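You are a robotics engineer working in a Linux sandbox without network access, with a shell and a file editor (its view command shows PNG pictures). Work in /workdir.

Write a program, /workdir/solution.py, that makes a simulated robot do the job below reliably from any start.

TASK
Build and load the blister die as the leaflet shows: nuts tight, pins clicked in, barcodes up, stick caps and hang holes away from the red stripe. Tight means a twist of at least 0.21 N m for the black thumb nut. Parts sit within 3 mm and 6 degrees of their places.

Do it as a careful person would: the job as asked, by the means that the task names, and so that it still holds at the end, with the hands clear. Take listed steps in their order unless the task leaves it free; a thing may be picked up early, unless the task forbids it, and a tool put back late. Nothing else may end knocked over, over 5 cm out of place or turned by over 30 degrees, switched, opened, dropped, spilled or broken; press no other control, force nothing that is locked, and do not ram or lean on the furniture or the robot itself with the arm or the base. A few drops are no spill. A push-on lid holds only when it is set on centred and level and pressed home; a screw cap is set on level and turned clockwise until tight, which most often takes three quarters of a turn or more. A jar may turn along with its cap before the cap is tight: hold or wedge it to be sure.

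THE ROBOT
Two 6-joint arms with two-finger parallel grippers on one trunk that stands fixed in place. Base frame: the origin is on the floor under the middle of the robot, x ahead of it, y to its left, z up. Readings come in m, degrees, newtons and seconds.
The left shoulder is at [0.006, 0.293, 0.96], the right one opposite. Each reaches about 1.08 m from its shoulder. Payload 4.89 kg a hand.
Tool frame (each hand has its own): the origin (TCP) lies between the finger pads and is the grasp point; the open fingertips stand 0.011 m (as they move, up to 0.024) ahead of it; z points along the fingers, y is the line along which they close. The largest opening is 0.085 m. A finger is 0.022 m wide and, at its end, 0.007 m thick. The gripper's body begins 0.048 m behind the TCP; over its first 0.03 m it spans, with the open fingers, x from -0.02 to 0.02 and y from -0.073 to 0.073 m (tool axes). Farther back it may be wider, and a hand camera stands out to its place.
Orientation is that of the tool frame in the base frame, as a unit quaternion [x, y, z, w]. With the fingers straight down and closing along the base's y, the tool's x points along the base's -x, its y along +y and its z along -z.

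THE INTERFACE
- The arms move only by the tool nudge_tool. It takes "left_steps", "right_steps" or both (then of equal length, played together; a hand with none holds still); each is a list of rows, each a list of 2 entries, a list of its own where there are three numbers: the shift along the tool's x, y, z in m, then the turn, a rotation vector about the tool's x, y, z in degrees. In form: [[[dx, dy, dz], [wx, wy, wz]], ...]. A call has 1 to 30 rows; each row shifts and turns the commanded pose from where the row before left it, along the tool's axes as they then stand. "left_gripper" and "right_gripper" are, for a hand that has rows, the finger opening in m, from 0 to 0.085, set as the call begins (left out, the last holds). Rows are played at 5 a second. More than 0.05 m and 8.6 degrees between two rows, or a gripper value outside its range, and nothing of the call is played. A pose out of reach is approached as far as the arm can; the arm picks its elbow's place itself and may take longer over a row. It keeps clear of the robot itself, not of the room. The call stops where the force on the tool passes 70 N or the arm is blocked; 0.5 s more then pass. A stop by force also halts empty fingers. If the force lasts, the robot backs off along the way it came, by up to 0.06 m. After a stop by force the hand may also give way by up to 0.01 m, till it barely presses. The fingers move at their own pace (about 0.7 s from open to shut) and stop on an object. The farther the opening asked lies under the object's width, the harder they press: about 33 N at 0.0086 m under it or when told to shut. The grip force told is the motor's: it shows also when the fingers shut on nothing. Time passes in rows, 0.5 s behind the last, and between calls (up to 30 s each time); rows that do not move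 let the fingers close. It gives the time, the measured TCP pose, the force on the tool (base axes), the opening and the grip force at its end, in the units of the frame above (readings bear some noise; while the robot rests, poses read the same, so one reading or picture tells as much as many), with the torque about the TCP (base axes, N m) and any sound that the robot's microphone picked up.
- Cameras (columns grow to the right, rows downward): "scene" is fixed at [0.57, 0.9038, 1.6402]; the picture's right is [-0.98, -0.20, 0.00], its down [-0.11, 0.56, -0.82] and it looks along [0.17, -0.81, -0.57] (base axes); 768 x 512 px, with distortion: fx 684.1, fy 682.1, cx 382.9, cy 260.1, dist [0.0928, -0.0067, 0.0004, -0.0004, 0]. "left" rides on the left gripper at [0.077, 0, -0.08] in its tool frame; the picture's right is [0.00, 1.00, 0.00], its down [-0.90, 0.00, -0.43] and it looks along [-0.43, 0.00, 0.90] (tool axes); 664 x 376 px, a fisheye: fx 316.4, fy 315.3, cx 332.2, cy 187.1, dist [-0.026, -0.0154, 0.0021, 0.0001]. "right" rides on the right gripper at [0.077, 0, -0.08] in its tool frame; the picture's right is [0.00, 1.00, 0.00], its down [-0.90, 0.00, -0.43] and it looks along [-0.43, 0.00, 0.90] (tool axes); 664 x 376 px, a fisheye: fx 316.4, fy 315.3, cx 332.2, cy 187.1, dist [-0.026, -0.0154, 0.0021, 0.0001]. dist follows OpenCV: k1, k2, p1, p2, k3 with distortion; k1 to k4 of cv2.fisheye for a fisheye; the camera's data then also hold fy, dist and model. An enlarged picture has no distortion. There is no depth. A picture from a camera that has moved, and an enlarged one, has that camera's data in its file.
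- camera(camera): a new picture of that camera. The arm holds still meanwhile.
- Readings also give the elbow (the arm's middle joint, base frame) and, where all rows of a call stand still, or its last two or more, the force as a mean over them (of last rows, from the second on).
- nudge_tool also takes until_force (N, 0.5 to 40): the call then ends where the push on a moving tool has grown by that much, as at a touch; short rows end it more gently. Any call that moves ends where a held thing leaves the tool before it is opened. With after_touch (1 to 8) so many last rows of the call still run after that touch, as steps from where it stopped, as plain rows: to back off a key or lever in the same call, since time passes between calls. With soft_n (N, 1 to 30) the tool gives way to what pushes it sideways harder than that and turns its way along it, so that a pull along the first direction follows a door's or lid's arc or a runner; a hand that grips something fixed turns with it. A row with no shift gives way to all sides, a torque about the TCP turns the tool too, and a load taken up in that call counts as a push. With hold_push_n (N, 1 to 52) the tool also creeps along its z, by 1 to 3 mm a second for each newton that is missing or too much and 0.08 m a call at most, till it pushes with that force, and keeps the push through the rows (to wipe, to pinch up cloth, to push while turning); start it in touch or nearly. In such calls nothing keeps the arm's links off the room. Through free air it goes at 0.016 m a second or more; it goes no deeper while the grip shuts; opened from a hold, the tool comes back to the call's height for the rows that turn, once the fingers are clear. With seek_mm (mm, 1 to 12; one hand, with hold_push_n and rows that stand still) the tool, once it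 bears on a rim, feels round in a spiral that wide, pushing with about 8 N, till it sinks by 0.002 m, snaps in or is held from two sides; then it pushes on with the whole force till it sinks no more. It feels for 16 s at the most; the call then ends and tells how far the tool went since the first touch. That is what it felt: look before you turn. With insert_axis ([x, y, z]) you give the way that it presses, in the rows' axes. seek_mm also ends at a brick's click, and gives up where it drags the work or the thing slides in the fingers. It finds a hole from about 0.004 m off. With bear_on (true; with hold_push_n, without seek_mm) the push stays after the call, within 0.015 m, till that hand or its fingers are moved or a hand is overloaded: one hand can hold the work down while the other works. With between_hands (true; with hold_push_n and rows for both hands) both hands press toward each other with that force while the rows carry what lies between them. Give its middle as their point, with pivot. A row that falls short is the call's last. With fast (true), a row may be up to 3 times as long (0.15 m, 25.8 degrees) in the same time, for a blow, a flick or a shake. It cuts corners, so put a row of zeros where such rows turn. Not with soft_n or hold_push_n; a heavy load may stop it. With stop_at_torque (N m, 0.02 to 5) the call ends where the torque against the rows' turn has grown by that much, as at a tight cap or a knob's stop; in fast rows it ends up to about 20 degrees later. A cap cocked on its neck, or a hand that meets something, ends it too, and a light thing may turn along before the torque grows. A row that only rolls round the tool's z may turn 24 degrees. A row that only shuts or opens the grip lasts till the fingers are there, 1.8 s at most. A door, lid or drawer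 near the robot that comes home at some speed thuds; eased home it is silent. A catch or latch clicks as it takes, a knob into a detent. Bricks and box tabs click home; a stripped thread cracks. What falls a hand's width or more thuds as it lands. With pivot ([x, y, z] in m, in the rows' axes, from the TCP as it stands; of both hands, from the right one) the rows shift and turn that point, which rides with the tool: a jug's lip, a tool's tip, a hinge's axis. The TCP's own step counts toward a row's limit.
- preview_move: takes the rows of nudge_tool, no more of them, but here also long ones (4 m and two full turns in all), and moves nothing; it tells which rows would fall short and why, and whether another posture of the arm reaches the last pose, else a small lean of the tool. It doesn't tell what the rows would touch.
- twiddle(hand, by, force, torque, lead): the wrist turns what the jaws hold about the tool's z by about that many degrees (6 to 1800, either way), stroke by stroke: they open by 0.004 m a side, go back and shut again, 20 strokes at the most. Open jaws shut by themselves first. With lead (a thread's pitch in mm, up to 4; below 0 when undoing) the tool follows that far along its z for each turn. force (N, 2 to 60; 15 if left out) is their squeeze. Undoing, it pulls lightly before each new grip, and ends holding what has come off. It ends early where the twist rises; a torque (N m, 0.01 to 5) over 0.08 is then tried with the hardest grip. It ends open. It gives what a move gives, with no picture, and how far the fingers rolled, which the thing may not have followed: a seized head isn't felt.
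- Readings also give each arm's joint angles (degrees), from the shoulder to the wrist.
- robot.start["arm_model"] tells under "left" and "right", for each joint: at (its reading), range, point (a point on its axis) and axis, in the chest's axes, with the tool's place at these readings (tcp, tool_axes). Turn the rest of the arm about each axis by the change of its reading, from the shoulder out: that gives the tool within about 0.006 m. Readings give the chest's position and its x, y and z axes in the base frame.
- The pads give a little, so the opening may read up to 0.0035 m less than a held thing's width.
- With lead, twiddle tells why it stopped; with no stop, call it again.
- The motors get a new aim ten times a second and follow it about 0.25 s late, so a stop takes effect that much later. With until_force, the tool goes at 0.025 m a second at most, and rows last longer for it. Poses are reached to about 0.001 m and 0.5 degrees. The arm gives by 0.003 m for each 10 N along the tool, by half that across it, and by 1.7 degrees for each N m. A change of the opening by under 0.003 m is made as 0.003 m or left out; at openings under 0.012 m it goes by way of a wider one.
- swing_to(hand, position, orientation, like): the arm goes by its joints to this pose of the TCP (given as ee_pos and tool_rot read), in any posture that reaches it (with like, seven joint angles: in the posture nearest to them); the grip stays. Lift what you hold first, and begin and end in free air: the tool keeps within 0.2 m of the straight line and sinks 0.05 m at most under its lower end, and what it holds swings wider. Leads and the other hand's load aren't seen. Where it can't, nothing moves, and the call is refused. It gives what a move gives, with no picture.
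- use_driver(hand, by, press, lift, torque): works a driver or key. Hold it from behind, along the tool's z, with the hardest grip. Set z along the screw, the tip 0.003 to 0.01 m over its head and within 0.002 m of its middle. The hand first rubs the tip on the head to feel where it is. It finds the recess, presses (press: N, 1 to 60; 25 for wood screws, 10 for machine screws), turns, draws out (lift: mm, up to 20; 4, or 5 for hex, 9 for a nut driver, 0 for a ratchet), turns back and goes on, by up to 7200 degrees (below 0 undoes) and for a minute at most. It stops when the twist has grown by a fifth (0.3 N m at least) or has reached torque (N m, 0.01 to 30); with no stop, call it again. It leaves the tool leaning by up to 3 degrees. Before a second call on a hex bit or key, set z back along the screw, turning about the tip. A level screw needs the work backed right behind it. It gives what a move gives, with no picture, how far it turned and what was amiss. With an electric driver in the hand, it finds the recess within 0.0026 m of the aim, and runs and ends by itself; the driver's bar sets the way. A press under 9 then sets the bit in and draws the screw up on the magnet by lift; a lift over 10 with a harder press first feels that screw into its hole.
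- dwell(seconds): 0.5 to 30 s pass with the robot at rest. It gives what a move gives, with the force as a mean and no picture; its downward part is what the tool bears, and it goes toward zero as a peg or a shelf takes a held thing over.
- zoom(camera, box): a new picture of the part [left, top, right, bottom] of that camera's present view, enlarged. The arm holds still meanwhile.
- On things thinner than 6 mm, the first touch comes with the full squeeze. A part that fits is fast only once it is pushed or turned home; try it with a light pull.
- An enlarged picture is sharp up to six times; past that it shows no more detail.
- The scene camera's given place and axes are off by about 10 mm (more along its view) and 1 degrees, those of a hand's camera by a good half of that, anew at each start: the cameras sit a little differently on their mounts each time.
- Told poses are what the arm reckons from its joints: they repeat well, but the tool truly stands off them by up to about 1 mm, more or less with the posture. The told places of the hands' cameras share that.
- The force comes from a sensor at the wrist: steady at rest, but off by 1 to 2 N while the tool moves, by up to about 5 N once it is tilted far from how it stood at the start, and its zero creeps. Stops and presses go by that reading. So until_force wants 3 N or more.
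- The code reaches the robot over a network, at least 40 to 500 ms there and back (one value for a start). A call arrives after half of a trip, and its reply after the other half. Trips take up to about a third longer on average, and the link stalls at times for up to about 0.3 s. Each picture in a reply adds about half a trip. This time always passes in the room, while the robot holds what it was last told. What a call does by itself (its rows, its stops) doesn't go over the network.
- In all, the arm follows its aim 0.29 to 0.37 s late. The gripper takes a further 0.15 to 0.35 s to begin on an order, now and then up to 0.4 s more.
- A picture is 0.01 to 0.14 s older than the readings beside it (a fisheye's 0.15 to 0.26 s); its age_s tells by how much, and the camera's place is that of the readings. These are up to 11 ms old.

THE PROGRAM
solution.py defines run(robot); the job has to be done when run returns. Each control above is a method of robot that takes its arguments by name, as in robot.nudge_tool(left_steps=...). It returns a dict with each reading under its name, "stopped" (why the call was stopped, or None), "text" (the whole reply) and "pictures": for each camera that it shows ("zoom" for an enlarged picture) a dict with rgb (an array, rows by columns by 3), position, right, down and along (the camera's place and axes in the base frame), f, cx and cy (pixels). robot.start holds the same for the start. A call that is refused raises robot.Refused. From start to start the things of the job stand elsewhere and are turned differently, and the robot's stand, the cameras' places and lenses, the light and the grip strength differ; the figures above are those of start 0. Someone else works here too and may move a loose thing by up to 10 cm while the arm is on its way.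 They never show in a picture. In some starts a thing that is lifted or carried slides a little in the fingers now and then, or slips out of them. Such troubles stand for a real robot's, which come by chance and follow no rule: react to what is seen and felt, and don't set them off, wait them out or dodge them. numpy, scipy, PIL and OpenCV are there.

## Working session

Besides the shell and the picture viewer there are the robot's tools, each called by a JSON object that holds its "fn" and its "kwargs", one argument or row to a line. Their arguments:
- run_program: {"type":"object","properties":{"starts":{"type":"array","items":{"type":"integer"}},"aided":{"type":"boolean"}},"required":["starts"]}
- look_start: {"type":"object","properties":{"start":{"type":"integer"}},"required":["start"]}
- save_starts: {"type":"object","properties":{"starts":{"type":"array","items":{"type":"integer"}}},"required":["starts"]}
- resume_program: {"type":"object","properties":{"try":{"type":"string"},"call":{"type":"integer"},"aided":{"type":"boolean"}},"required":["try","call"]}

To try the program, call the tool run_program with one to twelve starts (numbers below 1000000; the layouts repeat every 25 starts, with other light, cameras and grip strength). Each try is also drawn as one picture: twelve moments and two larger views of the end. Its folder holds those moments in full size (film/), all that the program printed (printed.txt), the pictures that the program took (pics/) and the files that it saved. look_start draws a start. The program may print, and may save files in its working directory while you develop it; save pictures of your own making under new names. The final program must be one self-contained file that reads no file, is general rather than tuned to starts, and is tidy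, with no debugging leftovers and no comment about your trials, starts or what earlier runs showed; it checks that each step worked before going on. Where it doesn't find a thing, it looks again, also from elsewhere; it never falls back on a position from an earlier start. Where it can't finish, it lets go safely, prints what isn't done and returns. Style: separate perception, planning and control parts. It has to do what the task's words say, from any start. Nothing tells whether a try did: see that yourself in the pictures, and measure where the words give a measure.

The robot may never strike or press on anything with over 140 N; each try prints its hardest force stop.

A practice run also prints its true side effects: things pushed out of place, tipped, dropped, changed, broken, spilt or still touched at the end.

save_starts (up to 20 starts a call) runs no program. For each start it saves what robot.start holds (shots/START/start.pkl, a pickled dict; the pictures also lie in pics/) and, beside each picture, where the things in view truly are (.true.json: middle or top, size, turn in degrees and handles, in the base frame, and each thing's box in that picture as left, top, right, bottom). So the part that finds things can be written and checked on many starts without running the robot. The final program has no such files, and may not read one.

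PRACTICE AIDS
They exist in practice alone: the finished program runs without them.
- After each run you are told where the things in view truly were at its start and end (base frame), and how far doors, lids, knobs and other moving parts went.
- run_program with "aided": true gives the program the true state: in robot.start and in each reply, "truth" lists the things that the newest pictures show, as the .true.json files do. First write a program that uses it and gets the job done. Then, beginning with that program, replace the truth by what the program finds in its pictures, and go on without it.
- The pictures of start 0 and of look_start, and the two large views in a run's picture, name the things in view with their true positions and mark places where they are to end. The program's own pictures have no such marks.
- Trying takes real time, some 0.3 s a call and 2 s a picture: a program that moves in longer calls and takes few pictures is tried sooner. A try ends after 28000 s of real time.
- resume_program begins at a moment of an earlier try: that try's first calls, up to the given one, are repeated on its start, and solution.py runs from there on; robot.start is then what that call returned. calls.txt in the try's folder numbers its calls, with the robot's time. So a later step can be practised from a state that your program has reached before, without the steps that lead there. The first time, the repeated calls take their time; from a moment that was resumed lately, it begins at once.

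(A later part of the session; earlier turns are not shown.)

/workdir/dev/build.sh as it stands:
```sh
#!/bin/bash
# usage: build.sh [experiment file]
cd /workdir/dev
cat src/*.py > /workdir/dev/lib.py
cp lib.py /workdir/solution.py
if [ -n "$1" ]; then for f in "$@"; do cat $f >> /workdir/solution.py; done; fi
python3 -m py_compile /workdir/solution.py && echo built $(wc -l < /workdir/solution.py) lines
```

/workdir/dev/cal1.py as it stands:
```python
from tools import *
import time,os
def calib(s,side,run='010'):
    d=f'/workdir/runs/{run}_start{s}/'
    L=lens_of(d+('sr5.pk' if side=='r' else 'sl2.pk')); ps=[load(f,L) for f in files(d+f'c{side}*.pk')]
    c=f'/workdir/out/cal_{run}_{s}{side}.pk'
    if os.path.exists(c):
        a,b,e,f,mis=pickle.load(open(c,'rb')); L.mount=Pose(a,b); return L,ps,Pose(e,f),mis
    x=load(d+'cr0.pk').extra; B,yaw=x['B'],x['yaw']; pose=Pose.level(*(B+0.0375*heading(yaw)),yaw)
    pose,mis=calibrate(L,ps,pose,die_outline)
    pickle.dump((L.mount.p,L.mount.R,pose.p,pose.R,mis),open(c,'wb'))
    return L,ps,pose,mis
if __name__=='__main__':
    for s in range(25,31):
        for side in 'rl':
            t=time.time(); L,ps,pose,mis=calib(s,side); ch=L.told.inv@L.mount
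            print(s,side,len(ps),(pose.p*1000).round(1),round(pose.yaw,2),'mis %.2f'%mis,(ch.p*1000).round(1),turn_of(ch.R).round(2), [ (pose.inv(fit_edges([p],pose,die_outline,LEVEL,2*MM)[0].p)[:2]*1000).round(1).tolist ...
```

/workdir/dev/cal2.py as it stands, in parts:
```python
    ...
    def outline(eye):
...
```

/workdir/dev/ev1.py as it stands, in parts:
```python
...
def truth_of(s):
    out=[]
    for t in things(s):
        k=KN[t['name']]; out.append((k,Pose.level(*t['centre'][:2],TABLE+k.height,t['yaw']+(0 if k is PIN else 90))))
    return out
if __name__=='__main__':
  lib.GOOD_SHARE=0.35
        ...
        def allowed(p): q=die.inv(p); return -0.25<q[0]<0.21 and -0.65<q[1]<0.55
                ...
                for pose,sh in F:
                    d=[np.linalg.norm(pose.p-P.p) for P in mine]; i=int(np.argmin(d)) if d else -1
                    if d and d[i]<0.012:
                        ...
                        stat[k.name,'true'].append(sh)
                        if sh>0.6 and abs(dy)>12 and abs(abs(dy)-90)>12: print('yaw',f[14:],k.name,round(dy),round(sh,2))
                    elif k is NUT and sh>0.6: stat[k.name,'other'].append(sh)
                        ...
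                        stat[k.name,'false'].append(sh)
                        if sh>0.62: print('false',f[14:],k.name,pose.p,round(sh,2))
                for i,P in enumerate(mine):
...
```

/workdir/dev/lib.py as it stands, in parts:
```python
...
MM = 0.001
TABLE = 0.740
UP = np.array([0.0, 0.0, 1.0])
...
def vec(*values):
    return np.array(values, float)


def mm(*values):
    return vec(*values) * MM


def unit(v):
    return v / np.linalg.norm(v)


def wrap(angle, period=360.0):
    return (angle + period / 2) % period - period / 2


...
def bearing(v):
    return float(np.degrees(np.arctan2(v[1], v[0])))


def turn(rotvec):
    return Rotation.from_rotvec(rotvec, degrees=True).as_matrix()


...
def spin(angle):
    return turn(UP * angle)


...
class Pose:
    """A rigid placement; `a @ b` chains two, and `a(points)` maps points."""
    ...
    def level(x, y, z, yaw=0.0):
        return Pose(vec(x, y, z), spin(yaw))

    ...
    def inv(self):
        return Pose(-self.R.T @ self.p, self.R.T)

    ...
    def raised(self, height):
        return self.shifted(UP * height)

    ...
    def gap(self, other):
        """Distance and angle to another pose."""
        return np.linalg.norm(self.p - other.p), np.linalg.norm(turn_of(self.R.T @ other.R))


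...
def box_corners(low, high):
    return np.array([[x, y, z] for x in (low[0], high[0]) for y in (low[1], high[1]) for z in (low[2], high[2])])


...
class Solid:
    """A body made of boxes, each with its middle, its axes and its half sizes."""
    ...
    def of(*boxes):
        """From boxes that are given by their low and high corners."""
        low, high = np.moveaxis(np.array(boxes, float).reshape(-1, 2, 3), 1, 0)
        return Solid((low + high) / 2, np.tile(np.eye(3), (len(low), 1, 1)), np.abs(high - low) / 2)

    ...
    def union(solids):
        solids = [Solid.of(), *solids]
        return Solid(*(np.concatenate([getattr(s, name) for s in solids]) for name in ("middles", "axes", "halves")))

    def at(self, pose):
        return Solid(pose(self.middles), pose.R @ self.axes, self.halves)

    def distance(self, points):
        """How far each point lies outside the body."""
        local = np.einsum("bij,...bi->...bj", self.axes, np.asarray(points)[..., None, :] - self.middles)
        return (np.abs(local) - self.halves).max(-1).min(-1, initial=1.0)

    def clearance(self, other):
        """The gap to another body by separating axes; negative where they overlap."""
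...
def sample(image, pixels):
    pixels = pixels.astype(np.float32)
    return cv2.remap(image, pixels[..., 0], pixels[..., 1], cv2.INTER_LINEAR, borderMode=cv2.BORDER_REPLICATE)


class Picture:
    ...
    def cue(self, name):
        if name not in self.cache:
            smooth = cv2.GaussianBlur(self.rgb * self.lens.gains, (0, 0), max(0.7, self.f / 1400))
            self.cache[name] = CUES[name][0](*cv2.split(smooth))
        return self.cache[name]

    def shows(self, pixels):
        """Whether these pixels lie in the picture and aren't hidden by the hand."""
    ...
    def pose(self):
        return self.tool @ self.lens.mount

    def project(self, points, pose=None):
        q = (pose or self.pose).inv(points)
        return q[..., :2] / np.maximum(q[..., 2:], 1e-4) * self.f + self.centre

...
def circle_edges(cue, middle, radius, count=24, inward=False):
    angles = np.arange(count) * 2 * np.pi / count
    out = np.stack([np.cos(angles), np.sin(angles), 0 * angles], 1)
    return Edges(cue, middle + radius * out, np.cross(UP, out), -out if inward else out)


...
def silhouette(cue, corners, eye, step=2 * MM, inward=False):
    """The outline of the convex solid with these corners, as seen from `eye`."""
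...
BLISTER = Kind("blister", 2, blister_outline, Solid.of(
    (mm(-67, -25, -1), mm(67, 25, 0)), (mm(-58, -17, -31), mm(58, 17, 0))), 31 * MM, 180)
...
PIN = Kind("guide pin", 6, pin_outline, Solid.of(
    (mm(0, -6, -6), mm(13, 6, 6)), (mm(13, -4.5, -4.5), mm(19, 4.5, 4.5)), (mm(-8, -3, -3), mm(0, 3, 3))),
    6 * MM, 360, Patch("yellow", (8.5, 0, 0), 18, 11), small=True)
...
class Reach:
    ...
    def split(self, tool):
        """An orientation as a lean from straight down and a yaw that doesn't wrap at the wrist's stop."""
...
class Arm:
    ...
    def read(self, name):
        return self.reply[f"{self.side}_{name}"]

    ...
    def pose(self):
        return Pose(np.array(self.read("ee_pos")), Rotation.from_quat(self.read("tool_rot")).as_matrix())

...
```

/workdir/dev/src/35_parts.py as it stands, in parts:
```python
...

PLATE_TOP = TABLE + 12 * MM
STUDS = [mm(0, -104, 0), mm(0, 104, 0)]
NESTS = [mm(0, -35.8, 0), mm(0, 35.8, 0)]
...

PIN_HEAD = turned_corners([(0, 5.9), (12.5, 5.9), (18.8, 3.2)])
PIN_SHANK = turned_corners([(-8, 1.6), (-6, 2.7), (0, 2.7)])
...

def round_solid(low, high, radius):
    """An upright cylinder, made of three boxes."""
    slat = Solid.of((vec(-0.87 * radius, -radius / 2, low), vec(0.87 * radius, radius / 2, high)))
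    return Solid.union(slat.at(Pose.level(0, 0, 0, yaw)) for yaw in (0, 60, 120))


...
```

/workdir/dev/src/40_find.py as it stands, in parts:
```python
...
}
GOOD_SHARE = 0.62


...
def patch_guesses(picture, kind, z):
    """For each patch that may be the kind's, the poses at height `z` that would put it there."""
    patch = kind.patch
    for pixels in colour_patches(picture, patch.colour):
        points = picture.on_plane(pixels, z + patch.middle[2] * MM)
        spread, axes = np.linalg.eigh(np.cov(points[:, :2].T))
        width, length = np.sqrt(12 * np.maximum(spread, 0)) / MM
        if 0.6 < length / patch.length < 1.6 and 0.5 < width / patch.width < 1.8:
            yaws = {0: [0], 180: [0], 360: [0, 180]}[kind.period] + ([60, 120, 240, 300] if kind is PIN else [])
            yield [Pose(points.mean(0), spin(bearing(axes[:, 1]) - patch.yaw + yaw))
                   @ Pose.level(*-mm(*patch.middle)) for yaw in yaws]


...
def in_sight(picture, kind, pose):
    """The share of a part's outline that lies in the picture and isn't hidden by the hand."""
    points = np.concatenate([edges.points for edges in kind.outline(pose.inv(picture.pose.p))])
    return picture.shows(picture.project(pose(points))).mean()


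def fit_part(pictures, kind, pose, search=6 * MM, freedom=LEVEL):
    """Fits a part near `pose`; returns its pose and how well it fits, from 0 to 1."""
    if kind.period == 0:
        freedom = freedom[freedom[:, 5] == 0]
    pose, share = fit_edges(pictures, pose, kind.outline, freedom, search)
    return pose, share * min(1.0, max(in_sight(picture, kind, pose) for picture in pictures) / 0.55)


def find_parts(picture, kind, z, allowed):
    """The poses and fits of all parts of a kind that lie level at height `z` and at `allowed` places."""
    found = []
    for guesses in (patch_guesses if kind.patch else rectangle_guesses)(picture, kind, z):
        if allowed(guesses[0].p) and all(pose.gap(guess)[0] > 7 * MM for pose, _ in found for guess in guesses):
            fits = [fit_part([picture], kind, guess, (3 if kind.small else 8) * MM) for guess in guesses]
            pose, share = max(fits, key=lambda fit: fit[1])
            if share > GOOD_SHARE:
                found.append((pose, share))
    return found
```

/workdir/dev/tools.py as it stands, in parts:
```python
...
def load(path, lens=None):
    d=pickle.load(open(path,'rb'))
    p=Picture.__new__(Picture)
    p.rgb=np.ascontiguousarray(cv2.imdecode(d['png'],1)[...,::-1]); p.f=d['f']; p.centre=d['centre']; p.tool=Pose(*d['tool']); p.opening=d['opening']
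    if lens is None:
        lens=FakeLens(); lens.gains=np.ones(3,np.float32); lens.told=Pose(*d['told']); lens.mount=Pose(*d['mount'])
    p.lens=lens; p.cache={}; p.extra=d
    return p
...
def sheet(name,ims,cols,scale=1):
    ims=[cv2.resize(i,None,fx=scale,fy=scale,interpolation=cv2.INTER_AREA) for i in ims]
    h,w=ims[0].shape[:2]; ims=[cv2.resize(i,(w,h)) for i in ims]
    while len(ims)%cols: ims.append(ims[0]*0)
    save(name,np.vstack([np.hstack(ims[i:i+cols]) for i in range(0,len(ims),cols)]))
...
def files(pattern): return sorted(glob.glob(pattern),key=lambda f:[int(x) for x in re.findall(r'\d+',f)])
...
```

```bash
cd /workdir/dev; sed -i 's/(red < 0.3) \& (yellow < 0.17) for least in (0.05, 0.09)\]/(red < 0.3) \& (yellow < most)\n                                  for least, most in ((0.05, 0.16), (0.08, 0.23))]/' src/40_find.py; ./build.sh; python3 - <<'E'
s=open('ev1.py').read()
s=s.replace("t['yaw']+(0 if k is PIN else 90))))","t['yaw']+(0 if k is PIN else 90))@Pose.level(-0.0055*(k is PIN),0,0)))")
s=s.replace("d=[np.linalg.norm(pose.p-P.p) for P in mine]","o=mm(5.5*(k is PIN),0,0); d=[np.linalg.norm(pose(o)-P(o)) for P in mine]")
s=s.replace("print('yaw',f[14:],k.name,round(dy),round(sh,2))","print('yaw',f[14:],k.name,round(dy),round(sh,2)); snap(p,k,pose)")
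s=s.replace("print('false',f[14:],k.name,pose.p,round(sh,2))","print('false',f[14:],k.name,pose.p,round(sh,2)); snap(p,k,pose)")
s=s.replace("if __name__","""ims=[]
def snap(p,k,P):
    if k is BLISTER: return
    u,v=p.project(P.p); size=60 if k.small else 400
    im=cv2.resize(cv2.getRectSubPix(p.rgb,(size,size),(float(u),float(v))),(250,250),interpolation=cv2.INTER_CUBIC)
    for e in k.outline(P.inv(p.pose.p)):
        for q in (p.project(P(e.points))-(u,v))*250/size+124.5: cv2.circle(im,tuple((q*16).astype(int)),12,(0,255,255),-1,cv2.LINE_AA,4)
    ims.append(im)
if __name__""")
s+="  if ims: sheet('a.png',ims,6)\n"
open('ev1.py','w').write(s)
E
python3 ev1.py 2>&1 | grep -v "^('" | grep -v blister\ \\[
```

```text
built 801 lines
false 010_start25/sr5.pk guide pin [1.0138 0.152  0.746 ] 0.73
false 010_start25/h_bar1.pk riser bar [0.765  0.1479 0.764 ] 0.71
yaw 010_start25/h_bar1.pk guide pin -178 0.75
false 010_start26/sr2.pk guide pin [ 0.7566 -0.2147  0.746 ] 0.64
false 010_start26/sr4.pk guide pin [ 0.7626 -0.2196  0.746 ] 0.65
false 010_start26/sr5.pk guide pin [0.7194 0.1023 0.746 ] 0.7
yaw 010_start26/sl0.pk guide pin 168 0.67
yaw 010_start26/sl2.pk guide pin 167 0.69
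miss 010_start26/h_bar2.pk riser bar [0.664 0.093 0.764] [342. 325.]
yaw 010_start27/sr1.pk guide pin 177 0.75
false 010_start27/sl2.pk guide pin [ 0.7059 -0.1093  0.746 ] 0.62
miss 010_start27/h_bar1.pk riser bar [0.7   0.08  0.764] [319. 339.]
yaw 010_start27/h_pin4.pk guide pin 176 0.67
yaw 010_start28/sr0.pk guide pin 161 0.66
yaw 010_start28/sr4.pk guide pin 164 0.69
yaw 010_start28/sr5.pk guide pin 168 0.71
yaw 010_start28/h_bar0.pk guide pin 167 0.66
yaw 010_start29/sr3.pk guide pin 165 0.78
yaw 010_start29/sr4.pk guide pin -179 0.84
yaw 010_start29/sl0.pk guide pin 169 0.67
false 010_start29/sl2.pk guide pin [ 0.8928 -0.1259  0.746 ] 0.68
false 010_start29/h_bar0.pk riser bar [0.7169 0.1899 0.764 ] 0.7
miss 010_start29/h_bar1.pk riser bar [0.645 0.086 0.764] [337. 323.]
miss 010_start29/h_board2.pk nest board [0.869 0.079 0.77 ] [331. 274.]
yaw 010_start29/h_pin6.pk guide pin -180 0.82
false 010_start30/sr3.pk guide pin [ 0.9966 -0.5827  0.746 ] 0.65
false 010_start30/sr5.pk guide pin [0.8146 0.1169 0.746 ] 0.68
{'nest board': 0.05, 'n': 1.0, 'riser bar': 0.02, 'card': 0.05, 'glue stick': 0.05, 'blister': 0.19, 'thumb nut': 0.02, 'guide pin': 0.18}
```

View /workdir/out/a.png

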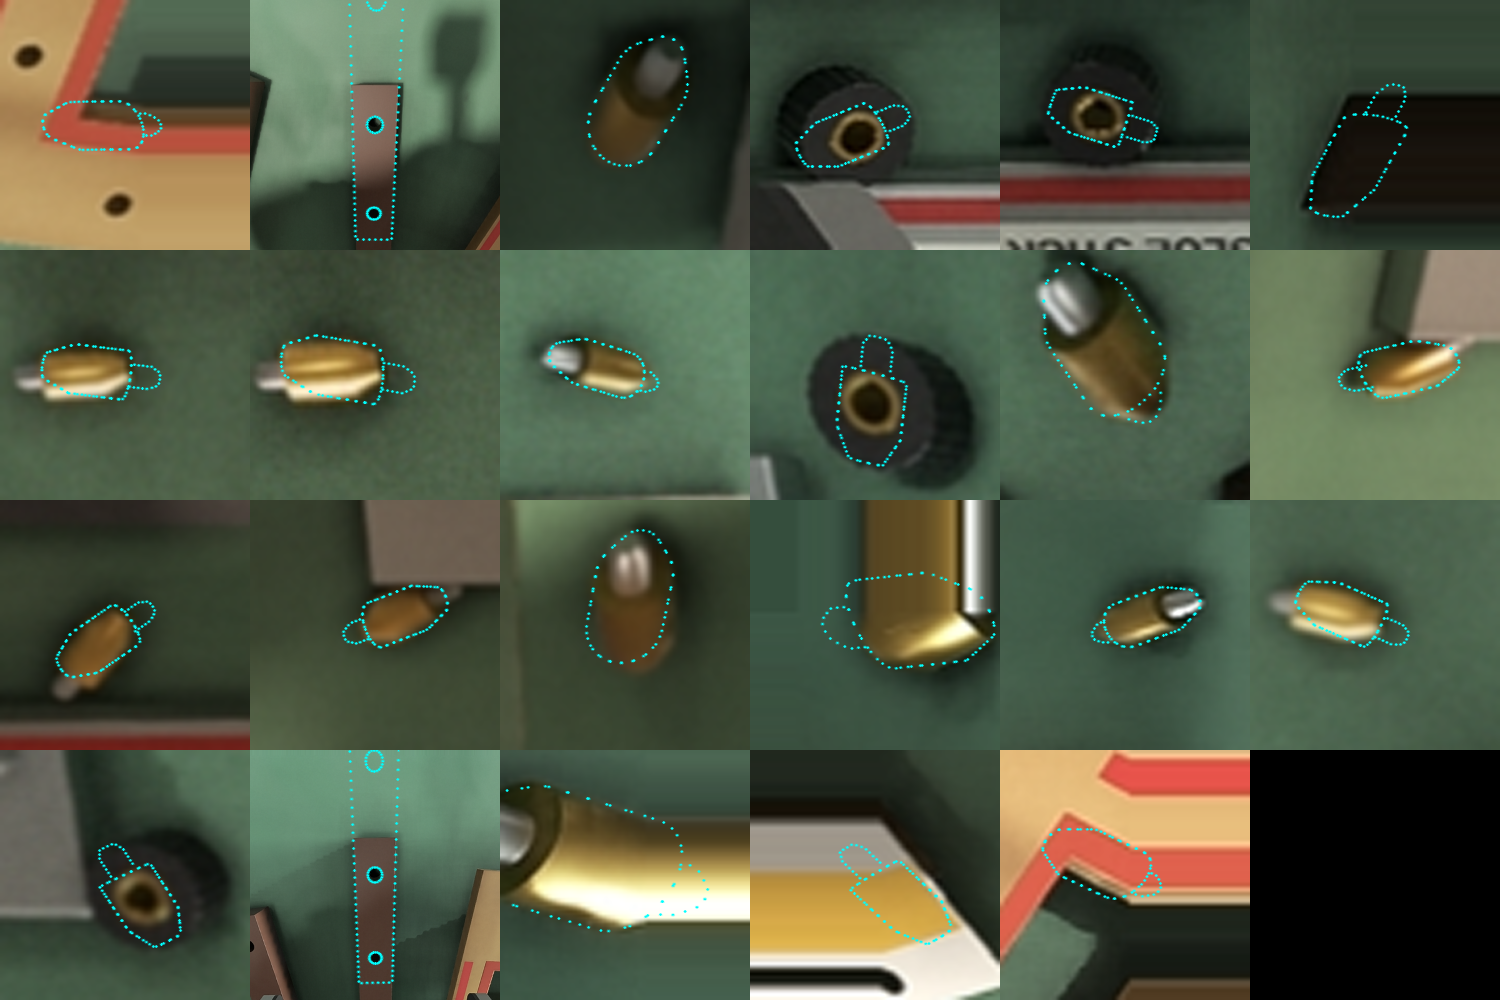

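```bash
cd /workdir/dev; cat > t.py <<'E'
from ev1 import *
ims=[]
for s in range(25,31):
    L,_,die,_=calib(s,'r'); acc=None
    for n in ('sr4','sr0','sr1','sr5','sr3','sl2','sl1'):
        p=load(f'/workdir/runs/010_start{s}/{n}.pk',calib(s,n[1])[0]); res=0.0015
        xs=np.arange(0.36,-0.3,-res); ys=np.arange(0.5,-0.66,-res); X,Y=np.meshgrid(xs,ys,indexing='ij'); P=die(np.stack([X,Y,0*X-0.012],-1)); uv=p.project(P)
        o=sample(p.rgb,uv); w=np.where(p.shows(uv)&(uv[...,1]<560),1/np.linalg.norm(P-p.pose.p,axis=-1),0)
        if acc is None: acc,best=o*0,w*0
        m=w>best; acc[m]=o[m]; best=np.maximum(best,w)
    for x in (-0.25,-0.2,0.15,0.2,0.25): v=int((0.36-x)/res); acc[v,::4]=(255,255,0); cv2.putText(acc,str(x),(2,v),0,0.4,(255,255,0))
    ims.append(acc)
sheet('a.png',ims,2)
sheet('b.png',[load(f).rgb for f in files('/workdir/runs/009_start7/*.pk')],4,0.5)
E
python3 t.py
```

```text
(no output)
```

View /workdir/out/a.png

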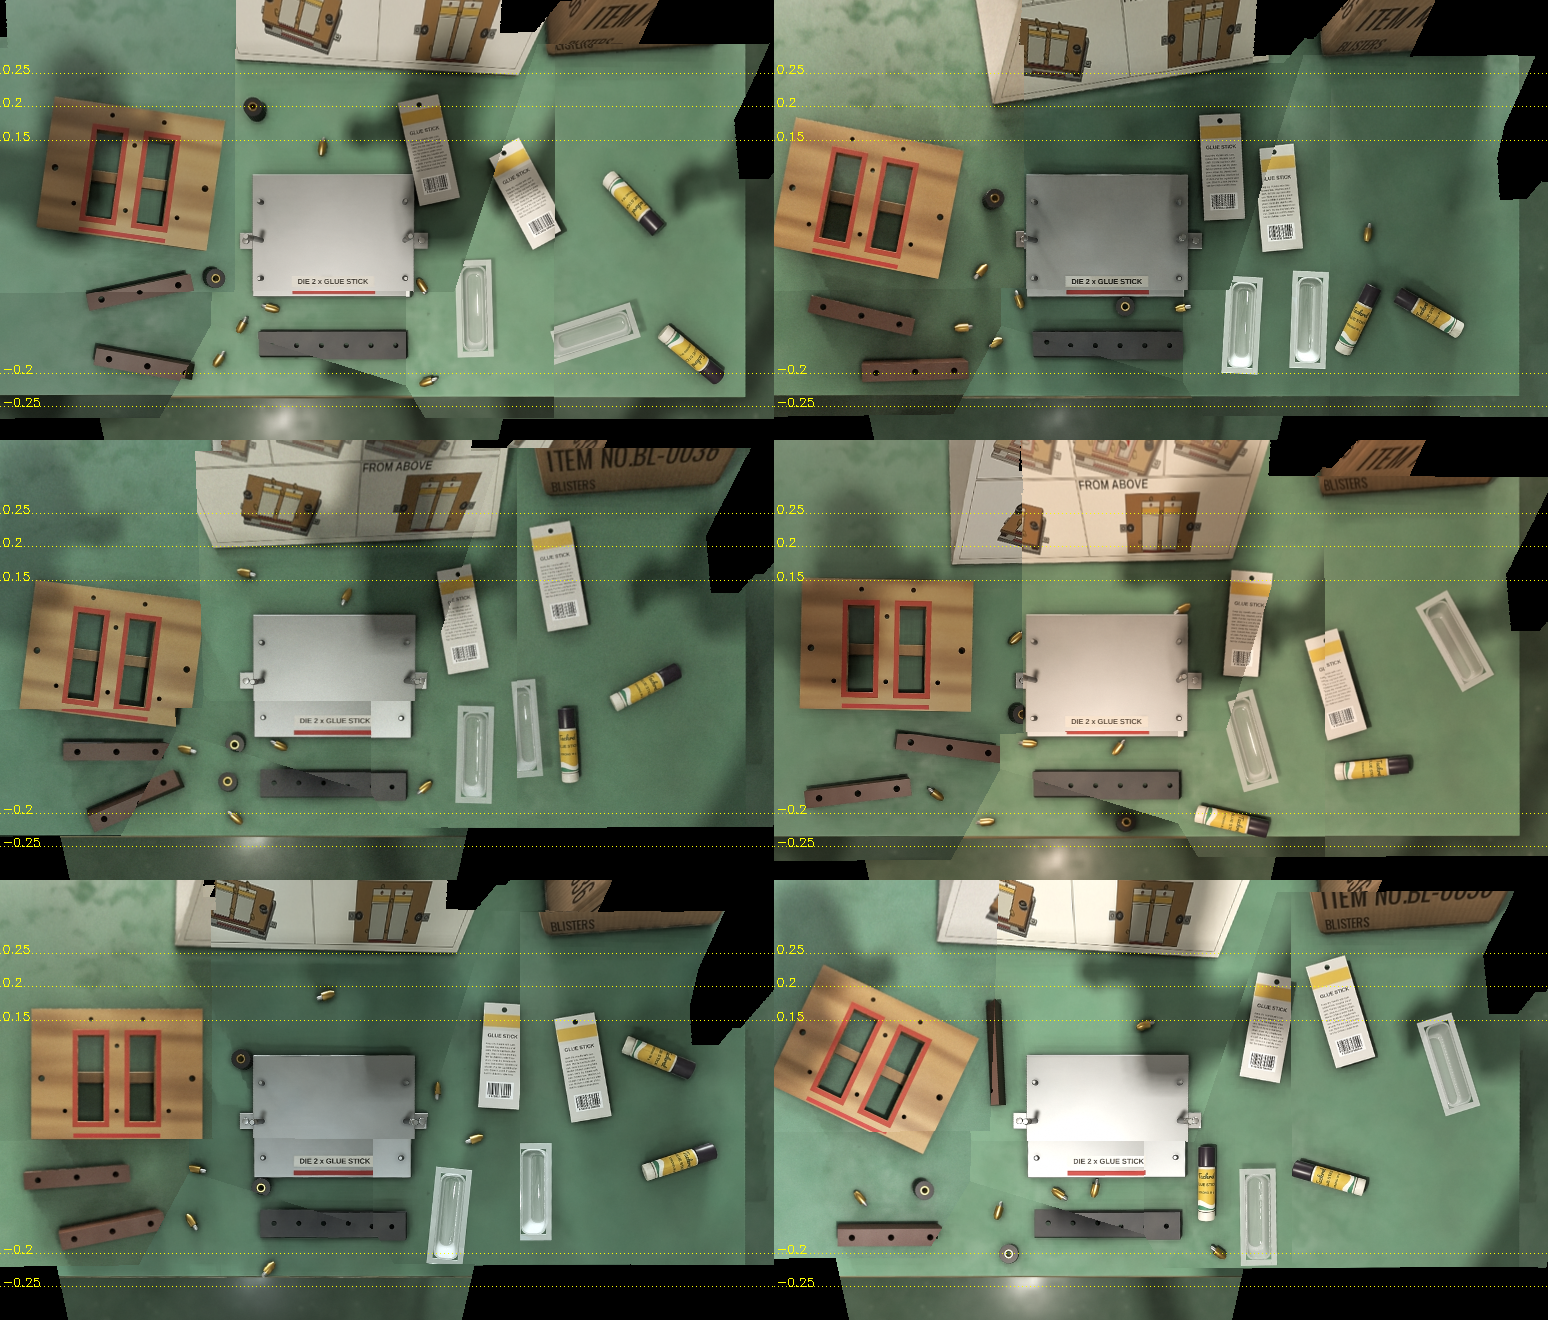

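View /workdir/out/b.png

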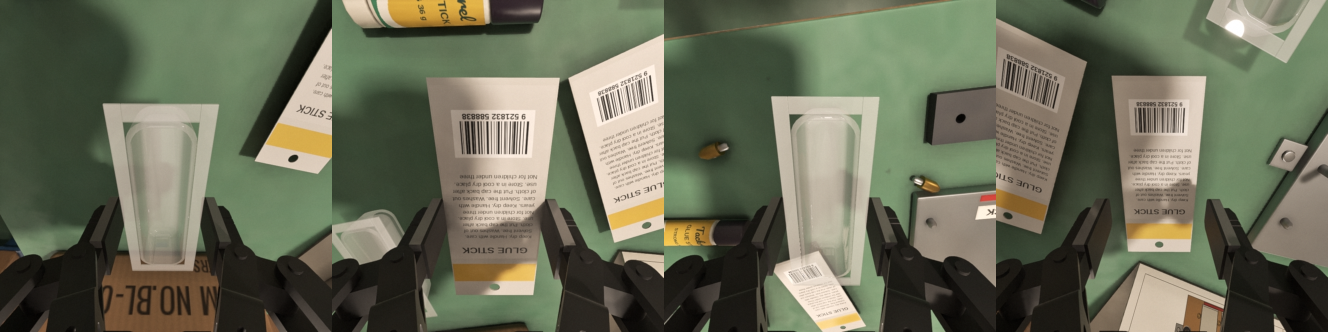

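```bash
cd /workdir/dev; python3 - <<'E'
p='src/35_parts.py'; s=open(p).read()
a=s.index('def round_solid')
s=s[:a]+'''def standing_pin_outline(eye):
    head = PIN_HEAD @ PIN_UPRIGHT.R.T
    return [silhouette("yellow", head, eye, 1.2 * MM), circle_edges("yellow", mm(0, 0, 0), 0.0, 1)][:1]


def round_solid(low, high, radius):
    """An upright cylinder, made of three boxes."""
    slat = Solid.of((vec(-0.87 * radius, -radius / 2, low), vec(0.87 * radius, radius / 2, high)))
    return Solid.union(slat.at(Pose.level(0, 0, 0, yaw)) for yaw in (0, 60, 120))


@dataclass(frozen=True)
class Patch:
    """The patch of colour that gives a part away: its middle, length and width in mm, and the way it runs."""
    colour: str
    middle: tuple
    length: float
    width: float
    yaw: float = 0.0


@dataclass(frozen=True, eq=False)
class Kind:
    name: str
    count: int
    outline: object
    solid: Solid
    height: float               # of the origin over the surface that the part lies on
    period: float               # the turn about z after which it is the same; 0 if it is round
    patch: Patch = None
    perch: Solid = None         # the block that it is laid out on, if any
    rolls: bool = False
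    small: bool = False
    good: float = 0.62          # the least share of its outline that has to be found

    @property
    def corners(self):
        return np.concatenate([Pose(middle, axes)(box_corners(-half, half)) for middle, axes, half
                               in zip(self.solid.middles, self.solid.axes, self.solid.halves)])


DIE = Kind("base plate", 1, die_outline, Solid.union(
    [Solid.of((mm(-84.5, -118, -12), mm(96, 118, 0)), (mm(-12, -137, -12), mm(12, 137, -4)),
              (mm(-176, -109.5, -12), mm(-135.5, 109.5, 0)))]
    + [Solid.of((at + mm(-4, -4, 0), at + mm(4, 4, 45)), (at + mm(-59, -4, 0), at + mm(59, 4, 9))) for at in STUDS]),
    12 * MM, 360, Patch("red", (-77.5, 0, 0), 120, 6, 90), good=0.45)
BOARD = Kind("nest board", 1, board_outline, Solid.of(
    (mm(-84, -118, -10), mm(96, -53.8, 0)), (mm(-84, -17.8, -10), mm(96, 17.8, 0)),
    (mm(-84, 53.8, -10), mm(96, 118, 0)), (mm(-84, -118, -10), mm(-60, 118, 0)), (mm(60, -118, -10), mm(96, 118, 0))),
    10 * MM, 360, Patch("red", (-79, 0, 0), 120, 6, 90), perch=Solid.of((mm(-84, -118, -30), mm(96, 118, -10))))
RISER = Kind("riser bar", 2, riser_outline, Solid.of((mm(-75, -12, -24), mm(75, 12, 0))),
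             24 * MM, 180, Patch("brown", (0, 0, -6), 150, 30), good=0.72)
CARD = Kind("card", 2, card_outline, Solid.of((mm(-75, -29, -1), mm(75, 29, 0))),
            0.7 * MM, 360, Patch("yellow", (50.4, 0, 0), 58, 18, 90),
            perch=Solid.of((mm(-60, -22, -18.7), mm(60, 22, -0.7))), good=0.7)
BLISTER = Kind("blister", 2, blister_outline, Solid.of(
    (mm(-67, -25, -1), mm(67, 25, 0)), (mm(-58, -17, -31), mm(58, 17, 0))), 31 * MM, 180, good=0.75)
STICK = Kind("glue stick", 2, stick_outline, Solid.of((mm(-52.5, -12, -12), mm(52.5, 12, 12))),
             12 * MM, 360, Patch("yellow", (-3, 0, 7), 47, 24), rolls=True)
NUT = Kind("thumb nut", 2, nut_outline, round_solid(-16 * MM, 0.0, 14 * MM),
           16 * MM, 0, Patch("yellow", (0, 0, 0), 11, 11), small=True)
PIN = Kind("guide pin", 6, pin_outline, Solid.of(
    (mm(0, -6, -6), mm(13, 6, 6)), (mm(13, -4.5, -4.5), mm(19, 4.5, 4.5)), (mm(-8, -3, -3), mm(0, 3, 3))),
    6 * MM, 360, Patch("yellow", (8.5, 0, 0), 18, 11), rolls=True, small=True)
STANDING_PIN = Kind("standing guide pin", 6, standing_pin_outline, round_solid(0.0, 19 * MM, 6 * MM),
                    0.0, 0, small=True, good=0.5)
LOOSE_KINDS = [BOARD, RISER, CARD, STICK, BLISTER, NUT, PIN]
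'''
s=s.replace('''    return [silhouette("yellow", head, eye, 1.2 * MM), circle_edges("yellow", mm(0, 0, 0), 0.0, 1)][:1]''','''    return [silhouette("yellow", head, eye, 1.2 * MM)]''')
s=s.replace('''PIN_HEAD = ''','''PIN_UPRIGHT = Pose(mm(0, 0, 0), turn(vec(0, -90, 0)))
PIN_HEAD = ''',1)
s=s.replace('PLATE_TOP = TABLE + 12 * MM\n','')
open(p,'w').write(s)
p='src/40_find.py'; s=open(p).read()
s=s.replace('GOOD_SHARE = 0.62\n','').replace('share > GOOD_SHARE','share > kind.good')
s=s.replace('''            yield [Pose(points.mean(0), spin(bearing(axes[:, 1]) - patch.yaw + yaw))
                   @ Pose.level(*-mm(*patch.middle)) for yaw in yaws]
''','''            unseen = (patch.length - length) / 2 * MM * vec(*axes[:, 1], 0)
            middles = points.mean(0) + np.outer([0, -1, 1] if patch.length - length > 12 else [0], unseen)
            yield [Pose(middle, spin(bearing(axes[:, 1]) - patch.yaw + yaw)) @ Pose.level(*-mm(*patch.middle))
                   for middle in middles for yaw in yaws]
''').replace('0.6 < length / patch.length','0.5 < length / patch.length')
s=s.replace('''        if allowed(guesses[0].p) and all(pose.gap(guess)[0] > 7 * MM for pose, _ in found for guess in guesses):
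            fits = [fit_part([picture], kind, guess, (3 if kind.small else 8) * MM) for guess in guesses]
''','''        guesses = [guess for guess in guesses if allowed(guess)]
        if guesses and all(pose.gap(guess)[0] > 7 * MM for pose, _ in found for guess in guesses):
            fits = [fit_part([picture], kind, guess, (3 if kind.small else 8) * MM) for guess in guesses]
''').replace('''                found.append((pose, share))
    return found''','''                found.append((pose, share))
    return sorted(found, key=lambda fit: -fit[1])''')
open(p,'w').write(s)
E
cat > src/45_world.py <<'E'

# ----------------------------------------------------------------------------
# Perception: what is known about the table
# ----------------------------------------------------------------------------

@dataclass(eq=False)
class Part:
    kind: Kind
    pose: Pose
    grain: float = 0.0          # the size of a pixel in the sharpest look at it
    state: str = "loose"        # or "held", "racked", "home"

    @property
    def solid(self):
        return self.kind.solid.at(self.pose)


class World:
    """The die, the fixed things round it and the parts seen so far."""
    WORK_AREA = (mm(-240, -640, -100), mm(235, 540, 100))
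    TABLE_TOP = (mm(-240, -800, -70), mm(700, 800, -12))

    def __init__(self, die):
        self.die, self.parts = die, []
        self.table = Solid.of(self.TABLE_TOP).at(die)
        self.fixtures = [DIE.solid.at(die)]
        self.backdrop = Solid.of()

    def standing(self, without=None):
        """All that stands on the table."""
        parts = [part.solid for part in self.parts if part is not without and part.state != "held"]
        return Solid.union([self.backdrop, *self.fixtures, *parts])

    def room(self, without=None):
        return Solid.union([self.table, self.standing(without)])

    def loose(self, kind):
        return [part for part in self.parts if part.kind is kind and part.state == "loose"]

    def missing(self, kind):
        kinds = (PIN, STANDING_PIN) if kind is PIN else (kind,)
        return kind.count - sum(part.kind in kinds for part in self.parts)

    def forget(self, part):
        self.parts = [other for other in self.parts if other is not part]

    def hidden(self, picture, point, without=None):
        """Whether a known thing stands at this point or between it and the camera."""
        ray = point + np.arange(2 * MM, 80 * MM, 3 * MM)[:, None] * unit(picture.pose.p - point)
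        return self.standing(without).distance(ray).min() < 0.5 * MM

    @staticmethod
    def grain(picture, pose):
        """The size of a pixel on the table at that place, as far as it shows detail."""
        line = picture.pose.p - pose.p
        return np.linalg.norm(line) / picture.f / unit(line)[2]

    def observe(self, picture):
        """Brings the loose parts up to date with a picture."""
        for kind in LOOSE_KINDS:
            for part in self.loose(kind):
                self.follow(picture, part)
        for kind in LOOSE_KINDS:
            for z in self.heights(kind):
                for pose, _ in find_parts(picture, kind, z, lambda guess: self.may_lie(picture, kind, guess)):
                    if self.may_lie(picture, kind, pose):
                        self.add(Part(kind, pose, self.grain(picture, pose)))

    @staticmethod
    def heights(kind):
        perched = [TABLE - (kind.perch.middles - kind.perch.halves)[0, 2]] if kind.perch else []
        return perched + [TABLE + kind.height]

    def may_lie(self, picture, kind, pose):
        middle = pose(kind.solid.middles[0] * vec(1, 1, 0))
        if Solid.of(self.WORK_AREA).at(self.die).distance(middle) > 0 or self.grain(picture, pose) > 1.6 * MM:
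            return False
        if kind.small and (self.hidden(picture, middle) or in_sight(picture, kind, pose) < 0.95):
            return False
        others = Solid.union([DIE.solid.at(self.die), *(part.solid for part in self.parts
                                                        if kind.small or not part.kind.small)])
        return kind.solid.at(pose).clearance(others) > -4 * MM

    def add(self, part):
        """Takes in a newly seen part; small ones that it covers were a mistake."""
        self.parts = [other for other in self.parts
                      if other.state != "loose" or other.solid.clearance(part.solid) > -4 * MM] + [part]
        if part.kind.perch and part.pose.p[2] > TABLE + part.kind.height + 10 * MM:
            if Solid.union(self.fixtures).distance(part.pose.raised(-14 * MM).p) > 0:
                self.fixtures.append(part.kind.perch.at(part.pose))

    def follow(self, picture, part):
        """Refines a part that the picture shows well, or forgets it if it is no longer there."""
        kind, grain = part.kind, self.grain(picture, part.pose)
        if (grain > 1.2 * MM or in_sight(picture, kind, part.pose) < (0.98 if kind.small else 0.7)
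                or self.hidden(picture, part.pose.p, part)):
            return
        pose, share = refit(picture, kind, part.pose)
        if share > kind.good:
            if grain < 1.3 * part.grain or pose.gap(part.pose)[0] > 4 * grain + 2 * MM:
                part.pose, part.grain = pose, grain
        elif grain < 1.3 * part.grain or share < 0.4:
            self.forget(part)

    def map_backdrop(self, pictures):
        """Marks what stands behind the parts: in each strip, all beyond the farthest bit of bare mat."""
        ahead, across = np.arange(100, 340, 4) * MM, np.arange(-640, 560, 10) * MM
        grid = self.die(np.stack([*np.meshgrid(ahead, across), np.full((len(across), len(ahead)), -12 * MM)], -1))
        free = np.zeros(grid.shape[:2], bool)
        for picture in pictures:
            pixels = picture.project(grid)
            green = picture.shows(pixels) & (sample(picture.cue("red"), pixels) < -0.06)
            free |= ndimage.binary_opening(green, np.ones((2, 3)))
        for part in self.parts:
            free |= part.solid.distance(grid * vec(1, 1, 0) + UP * part.pose.p[2]) < 15 * MM
        feet = np.where(free, ahead, ahead[0]).max(1).reshape(-1, 4).min(1)
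        wall = Solid.of((mm(0, -20, 0), mm(200, 20, 300)))
        self.backdrop = Solid.union(wall.at(self.die @ Pose(vec(foot, y, -12 * MM), turn(vec(0, 18, 0))))
                                    for foot, y in zip(feet, across.reshape(-1, 4).mean(1)))
E
cat >> src/40_find.py <<'E'


def refit(picture, kind, pose):
    """Fits a part near where it was last seen; a pin may turn out to lie the other way round."""
    guesses = [pose, pose @ Pose.level(17 * MM, 0, 0, 180)] if kind is PIN else [pose]
    fits = [fit_part([picture], kind, guess, (4 if kind.small else 6) * MM) for guess in guesses]
    return max(fits, key=lambda fit: fit[1])
E
./build.sh; cat > ev2.py <<'E'
from ev1 import *
def world_of(s,hover=False):
    L,cs,die,_=calib(s,'r'); W=World(die)
    ps=[load(f,L) for f in files(f'/workdir/runs/010_start{s}/sr*.pk')]+cs+[load(f,calib(s,'l')[0]) for f in files(f'/workdir/runs/010_start{s}/sl*.pk')]
    for p in ps: W.observe(p); p.cache={}
    W.map_backdrop(ps)
    if hover:
        for f in files(f'/workdir/runs/010_start{s}/[hz]_*.pk'): W.observe(load(f,L))
    return W
def report(W,s):
    T=truth_of(s); out=[]
    for p in W.parts:
        o=mm(5.5*(p.kind is PIN),0,0); c=[(np.linalg.norm((p.pose(o)-P(o))[:2]),P) for k,P in T if k is p.kind]; d,P=min(c,key=lambda x:x[0]) if c else (9,p.pose)
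        out.append(f'{p.kind.name.split()[-1]}:{d*1000:.0f}'+(f'/{wrap(p.pose.yaw-P.yaw,p.kind.period):.0f}' if p.kind.period else ''))
    print(s,{k.name:W.missing(k) for k in LOOSE_KINDS if W.missing(k)},' '.join(out),len(W.fixtures))
def dump(W,s): pickle.dump((W.die.p,W.die.R,[(p.kind.name,p.pose.p,p.pose.R) for p in W.parts],W.backdrop.middles,W.backdrop.axes,W.backdrop.halves),open(f'/workdir/out/world{s}.pk','wb'))
if __name__=='__main__':
    for s in range(25,31):
        t=time.time(); W=world_of(s); report(W,s); print('  t %.0f'%(time.time()-t),((W.die.inv(W.backdrop.middles)[:,0]-0.1414)*1000).round().astype(int))
        for f in files(f'/workdir/runs/010_start{s}/[hz]_*.pk'): W.observe(load(f,calib(s,'r')[0]))
        report(W,s); dump(W,s)
E
python3 ev2.py
```

```text
built 945 lines
25 {'card': -9} card:1/1 stick:0/0 stick:1/0 blister:1/-0 blister:0/0 card:1/1 card:1/0 pin:1/-3 pin:1/-1 card:0/1 card:1/0 nut:257 pin:1/0 nut:1 pin:1/1 pin:1/1 pin:1/2 card:0/0 card:15/0 card:0/0 card:16/0 card:0/0 card:1/0 bar:1/0 board:6/0 bar:1/1 4
  t 7 [336 292 288 288 284 280 276 276 296 248 248 252 256 256 260 264 264 268 272 272 336 336 336 336 336 336 336 336 324 292]
25 {'card': -17} card:2/1 stick:1/-0 stick:1/1 blister:1/-0 blister:1/0 card:2/1 card:1/0 pin:1/0 pin:1/1 card:2/1 card:1/0 nut:257 pin:1/1 nut:1 pin:0/1 pin:1/0 pin:0/1 card:1/0 card:15/0 card:1/0 card:16/0 card:1/0 card:1/0 bar:1/0 board:6/0 bar:1/1 card:1/0 card:1/0 card:2/1 card:2/0 card:2/1 card:29/0 card:1/0 card:29/1 4
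26 {'card': -4} stick:1/0 stick:1/-1 blister:2/0 blister:1/-0 pin:1/0 card:2/0 card:1/-0 nut:1 pin:1/-1 card:2/0 card:1/0 card:1/-0 nut:257 bar:0/1 pin:1/-0 pin:1/2 pin:6/167 pin:1/2 card:2/0 board:7/-0 bar:1/0 4
  t 7 [100 276 276 276 276 280 276 272 284 276 260 256 248 244 236 232 224 216 212 204 204 336 336 336 336 336 316 316 320 324]
26 {'card': -8} stick:2/0 stick:1/0 blister:1/0 blister:1/-0 pin:1/1 card:1/0 card:1/-0 nut:1 pin:0/-0 card:1/0 card:1/0 card:1/-0 nut:256 bar:1/1 pin:1/-0 pin:1/-0 pin:1/1 pin:1/-1 card:1/0 board:7/-0 bar:1/-0 card:1/0 card:1/-0 card:1/0 card:1/-0 4
27 {'card': -7} card:1/0 card:2/0 stick:2/0 stick:1/0 blister:1/-0 blister:1/1 pin:1/1 card:2/0 card:2/0 pin:0/92 card:2/0 card:2/0 pin:1/-1 pin:2/0 nut:61 nut:0 pin:0/2 pin:1/2 bar:1/0 card:2/0 card:2/0 card:2/0 board:6/-0 bar:1/0 4
  t 8 [144 292 288 284 284 280 276 276 304 336 212 212 212 208 208 204 204 204 200 200 200 336 336 336 336 336 336 336 336 336]
27 {'card': -9} card:1/0 card:1/0 stick:1/0 stick:0/-0 blister:0/-0 blister:0/1 pin:1/-0 card:1/0 card:1/0 pin:1/89 card:1/0 card:1/0 pin:1/0 pin:1/1 nut:60 nut:1 pin:2/1 pin:1/1 bar:1/0 card:1/0 card:1/0 card:1/0 board:6/-0 bar:1/0 card:1/0 card:1/0 4
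28 {'card': -6} card:1/-1 card:1/0 stick:1/-1 stick:0/-0 blister:1/0 blister:1/-1 card:1/-1 card:1/0 nut:229 pin:2/-1 pin:0/-7 card:1/-1 card:14/-1 card:1/0 nut:1 pin:2/2 pin:1/-1 pin:0/-1 pin:1/91 bar:1/0 card:1/0 board:5/-0 bar:0/-0 4
  t 8 [324 292 288 284 284 280 276 276 284 320 320 180 180 180 180 176 176 176 176 176 176 172 336 336 336 336 336 336 336 336]
28 {'card': -10} card:1/-1 card:1/0 stick:0/-0 stick:0/0 blister:0/0 blister:1/-0 card:1/-1 card:1/0 nut:229 pin:2/1 pin:1/-4 card:1/-1 card:14/-1 card:1/0 nut:1 pin:1/0 pin:1/1 pin:1/-1 pin:1/89 bar:1/0 card:1/0 board:5/-0 bar:1/-0 card:1/0 card:1/0 card:1/0 card:1/-1 4
29 {'card': -4} card:0/1 card:1/-0 stick:1/-0 stick:1/1 blister:1/0 blister:0/0 pin:2/0 pin:1/1 card:1/1 card:1/-0 nut:2 card:2/-0 pin:2/2 card:1/-0 nut:188 pin:1/-1 bar:1/0 bar:2/0 pin:2/-1 pin:2/-0 board:6/0 4
  t 8 [136 116 288 284 284 280 276 276 284 336 312 248 248 252 252 252 252 256 256 256 256 256 336 336 336 336 336 336 336 336]
29 {'card': -8} card:1/1 card:1/-0 stick:0/0 stick:1/-0 blister:1/0 blister:1/0 pin:1/-0 pin:1/0 card:1/1 card:1/-0 nut:1 card:1/-0 pin:1/0 card:1/-0 nut:188 pin:1/-1 bar:1/0 bar:1/0 pin:1/-1 pin:2/-0 board:7/-0 card:1/1 card:1/-0 card:1/1 card:1/0 4
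30 {'riser bar': 1, 'card': -3} card:1/-0 card:0/-0 stick:1/-0 stick:1/-0 blister:1/0 blister:1/-0 pin:1/0 card:1/-0 card:1/-0 pin:0/1 pin:1/-90 pin:1/-1 card:1/-0 nut:1 pin:1/1 pin:1/-2 nut:165 board:7/0 bar:1/0 4
  t 8 [160 160 292 288 284 284 280 280 300 336 336 336 244 248 248 252 256 256 260 264 264 264 268 336 336 336 336 336 336 336]
30 {'card': -7} card:1/-0 card:1/-0 stick:1/-0 stick:1/-0 blister:1/0 blister:1/-0 pin:0/0 card:1/-0 card:1/-0 pin:0/-0 pin:0/-89 pin:1/-0 card:1/-0 nut:1 pin:0/0 pin:1/-1 nut:165 board:7/0 bar:1/-0 bar:1/-1 card:1/-0 card:1/-0 card:1/-0 card:0/0 4
```

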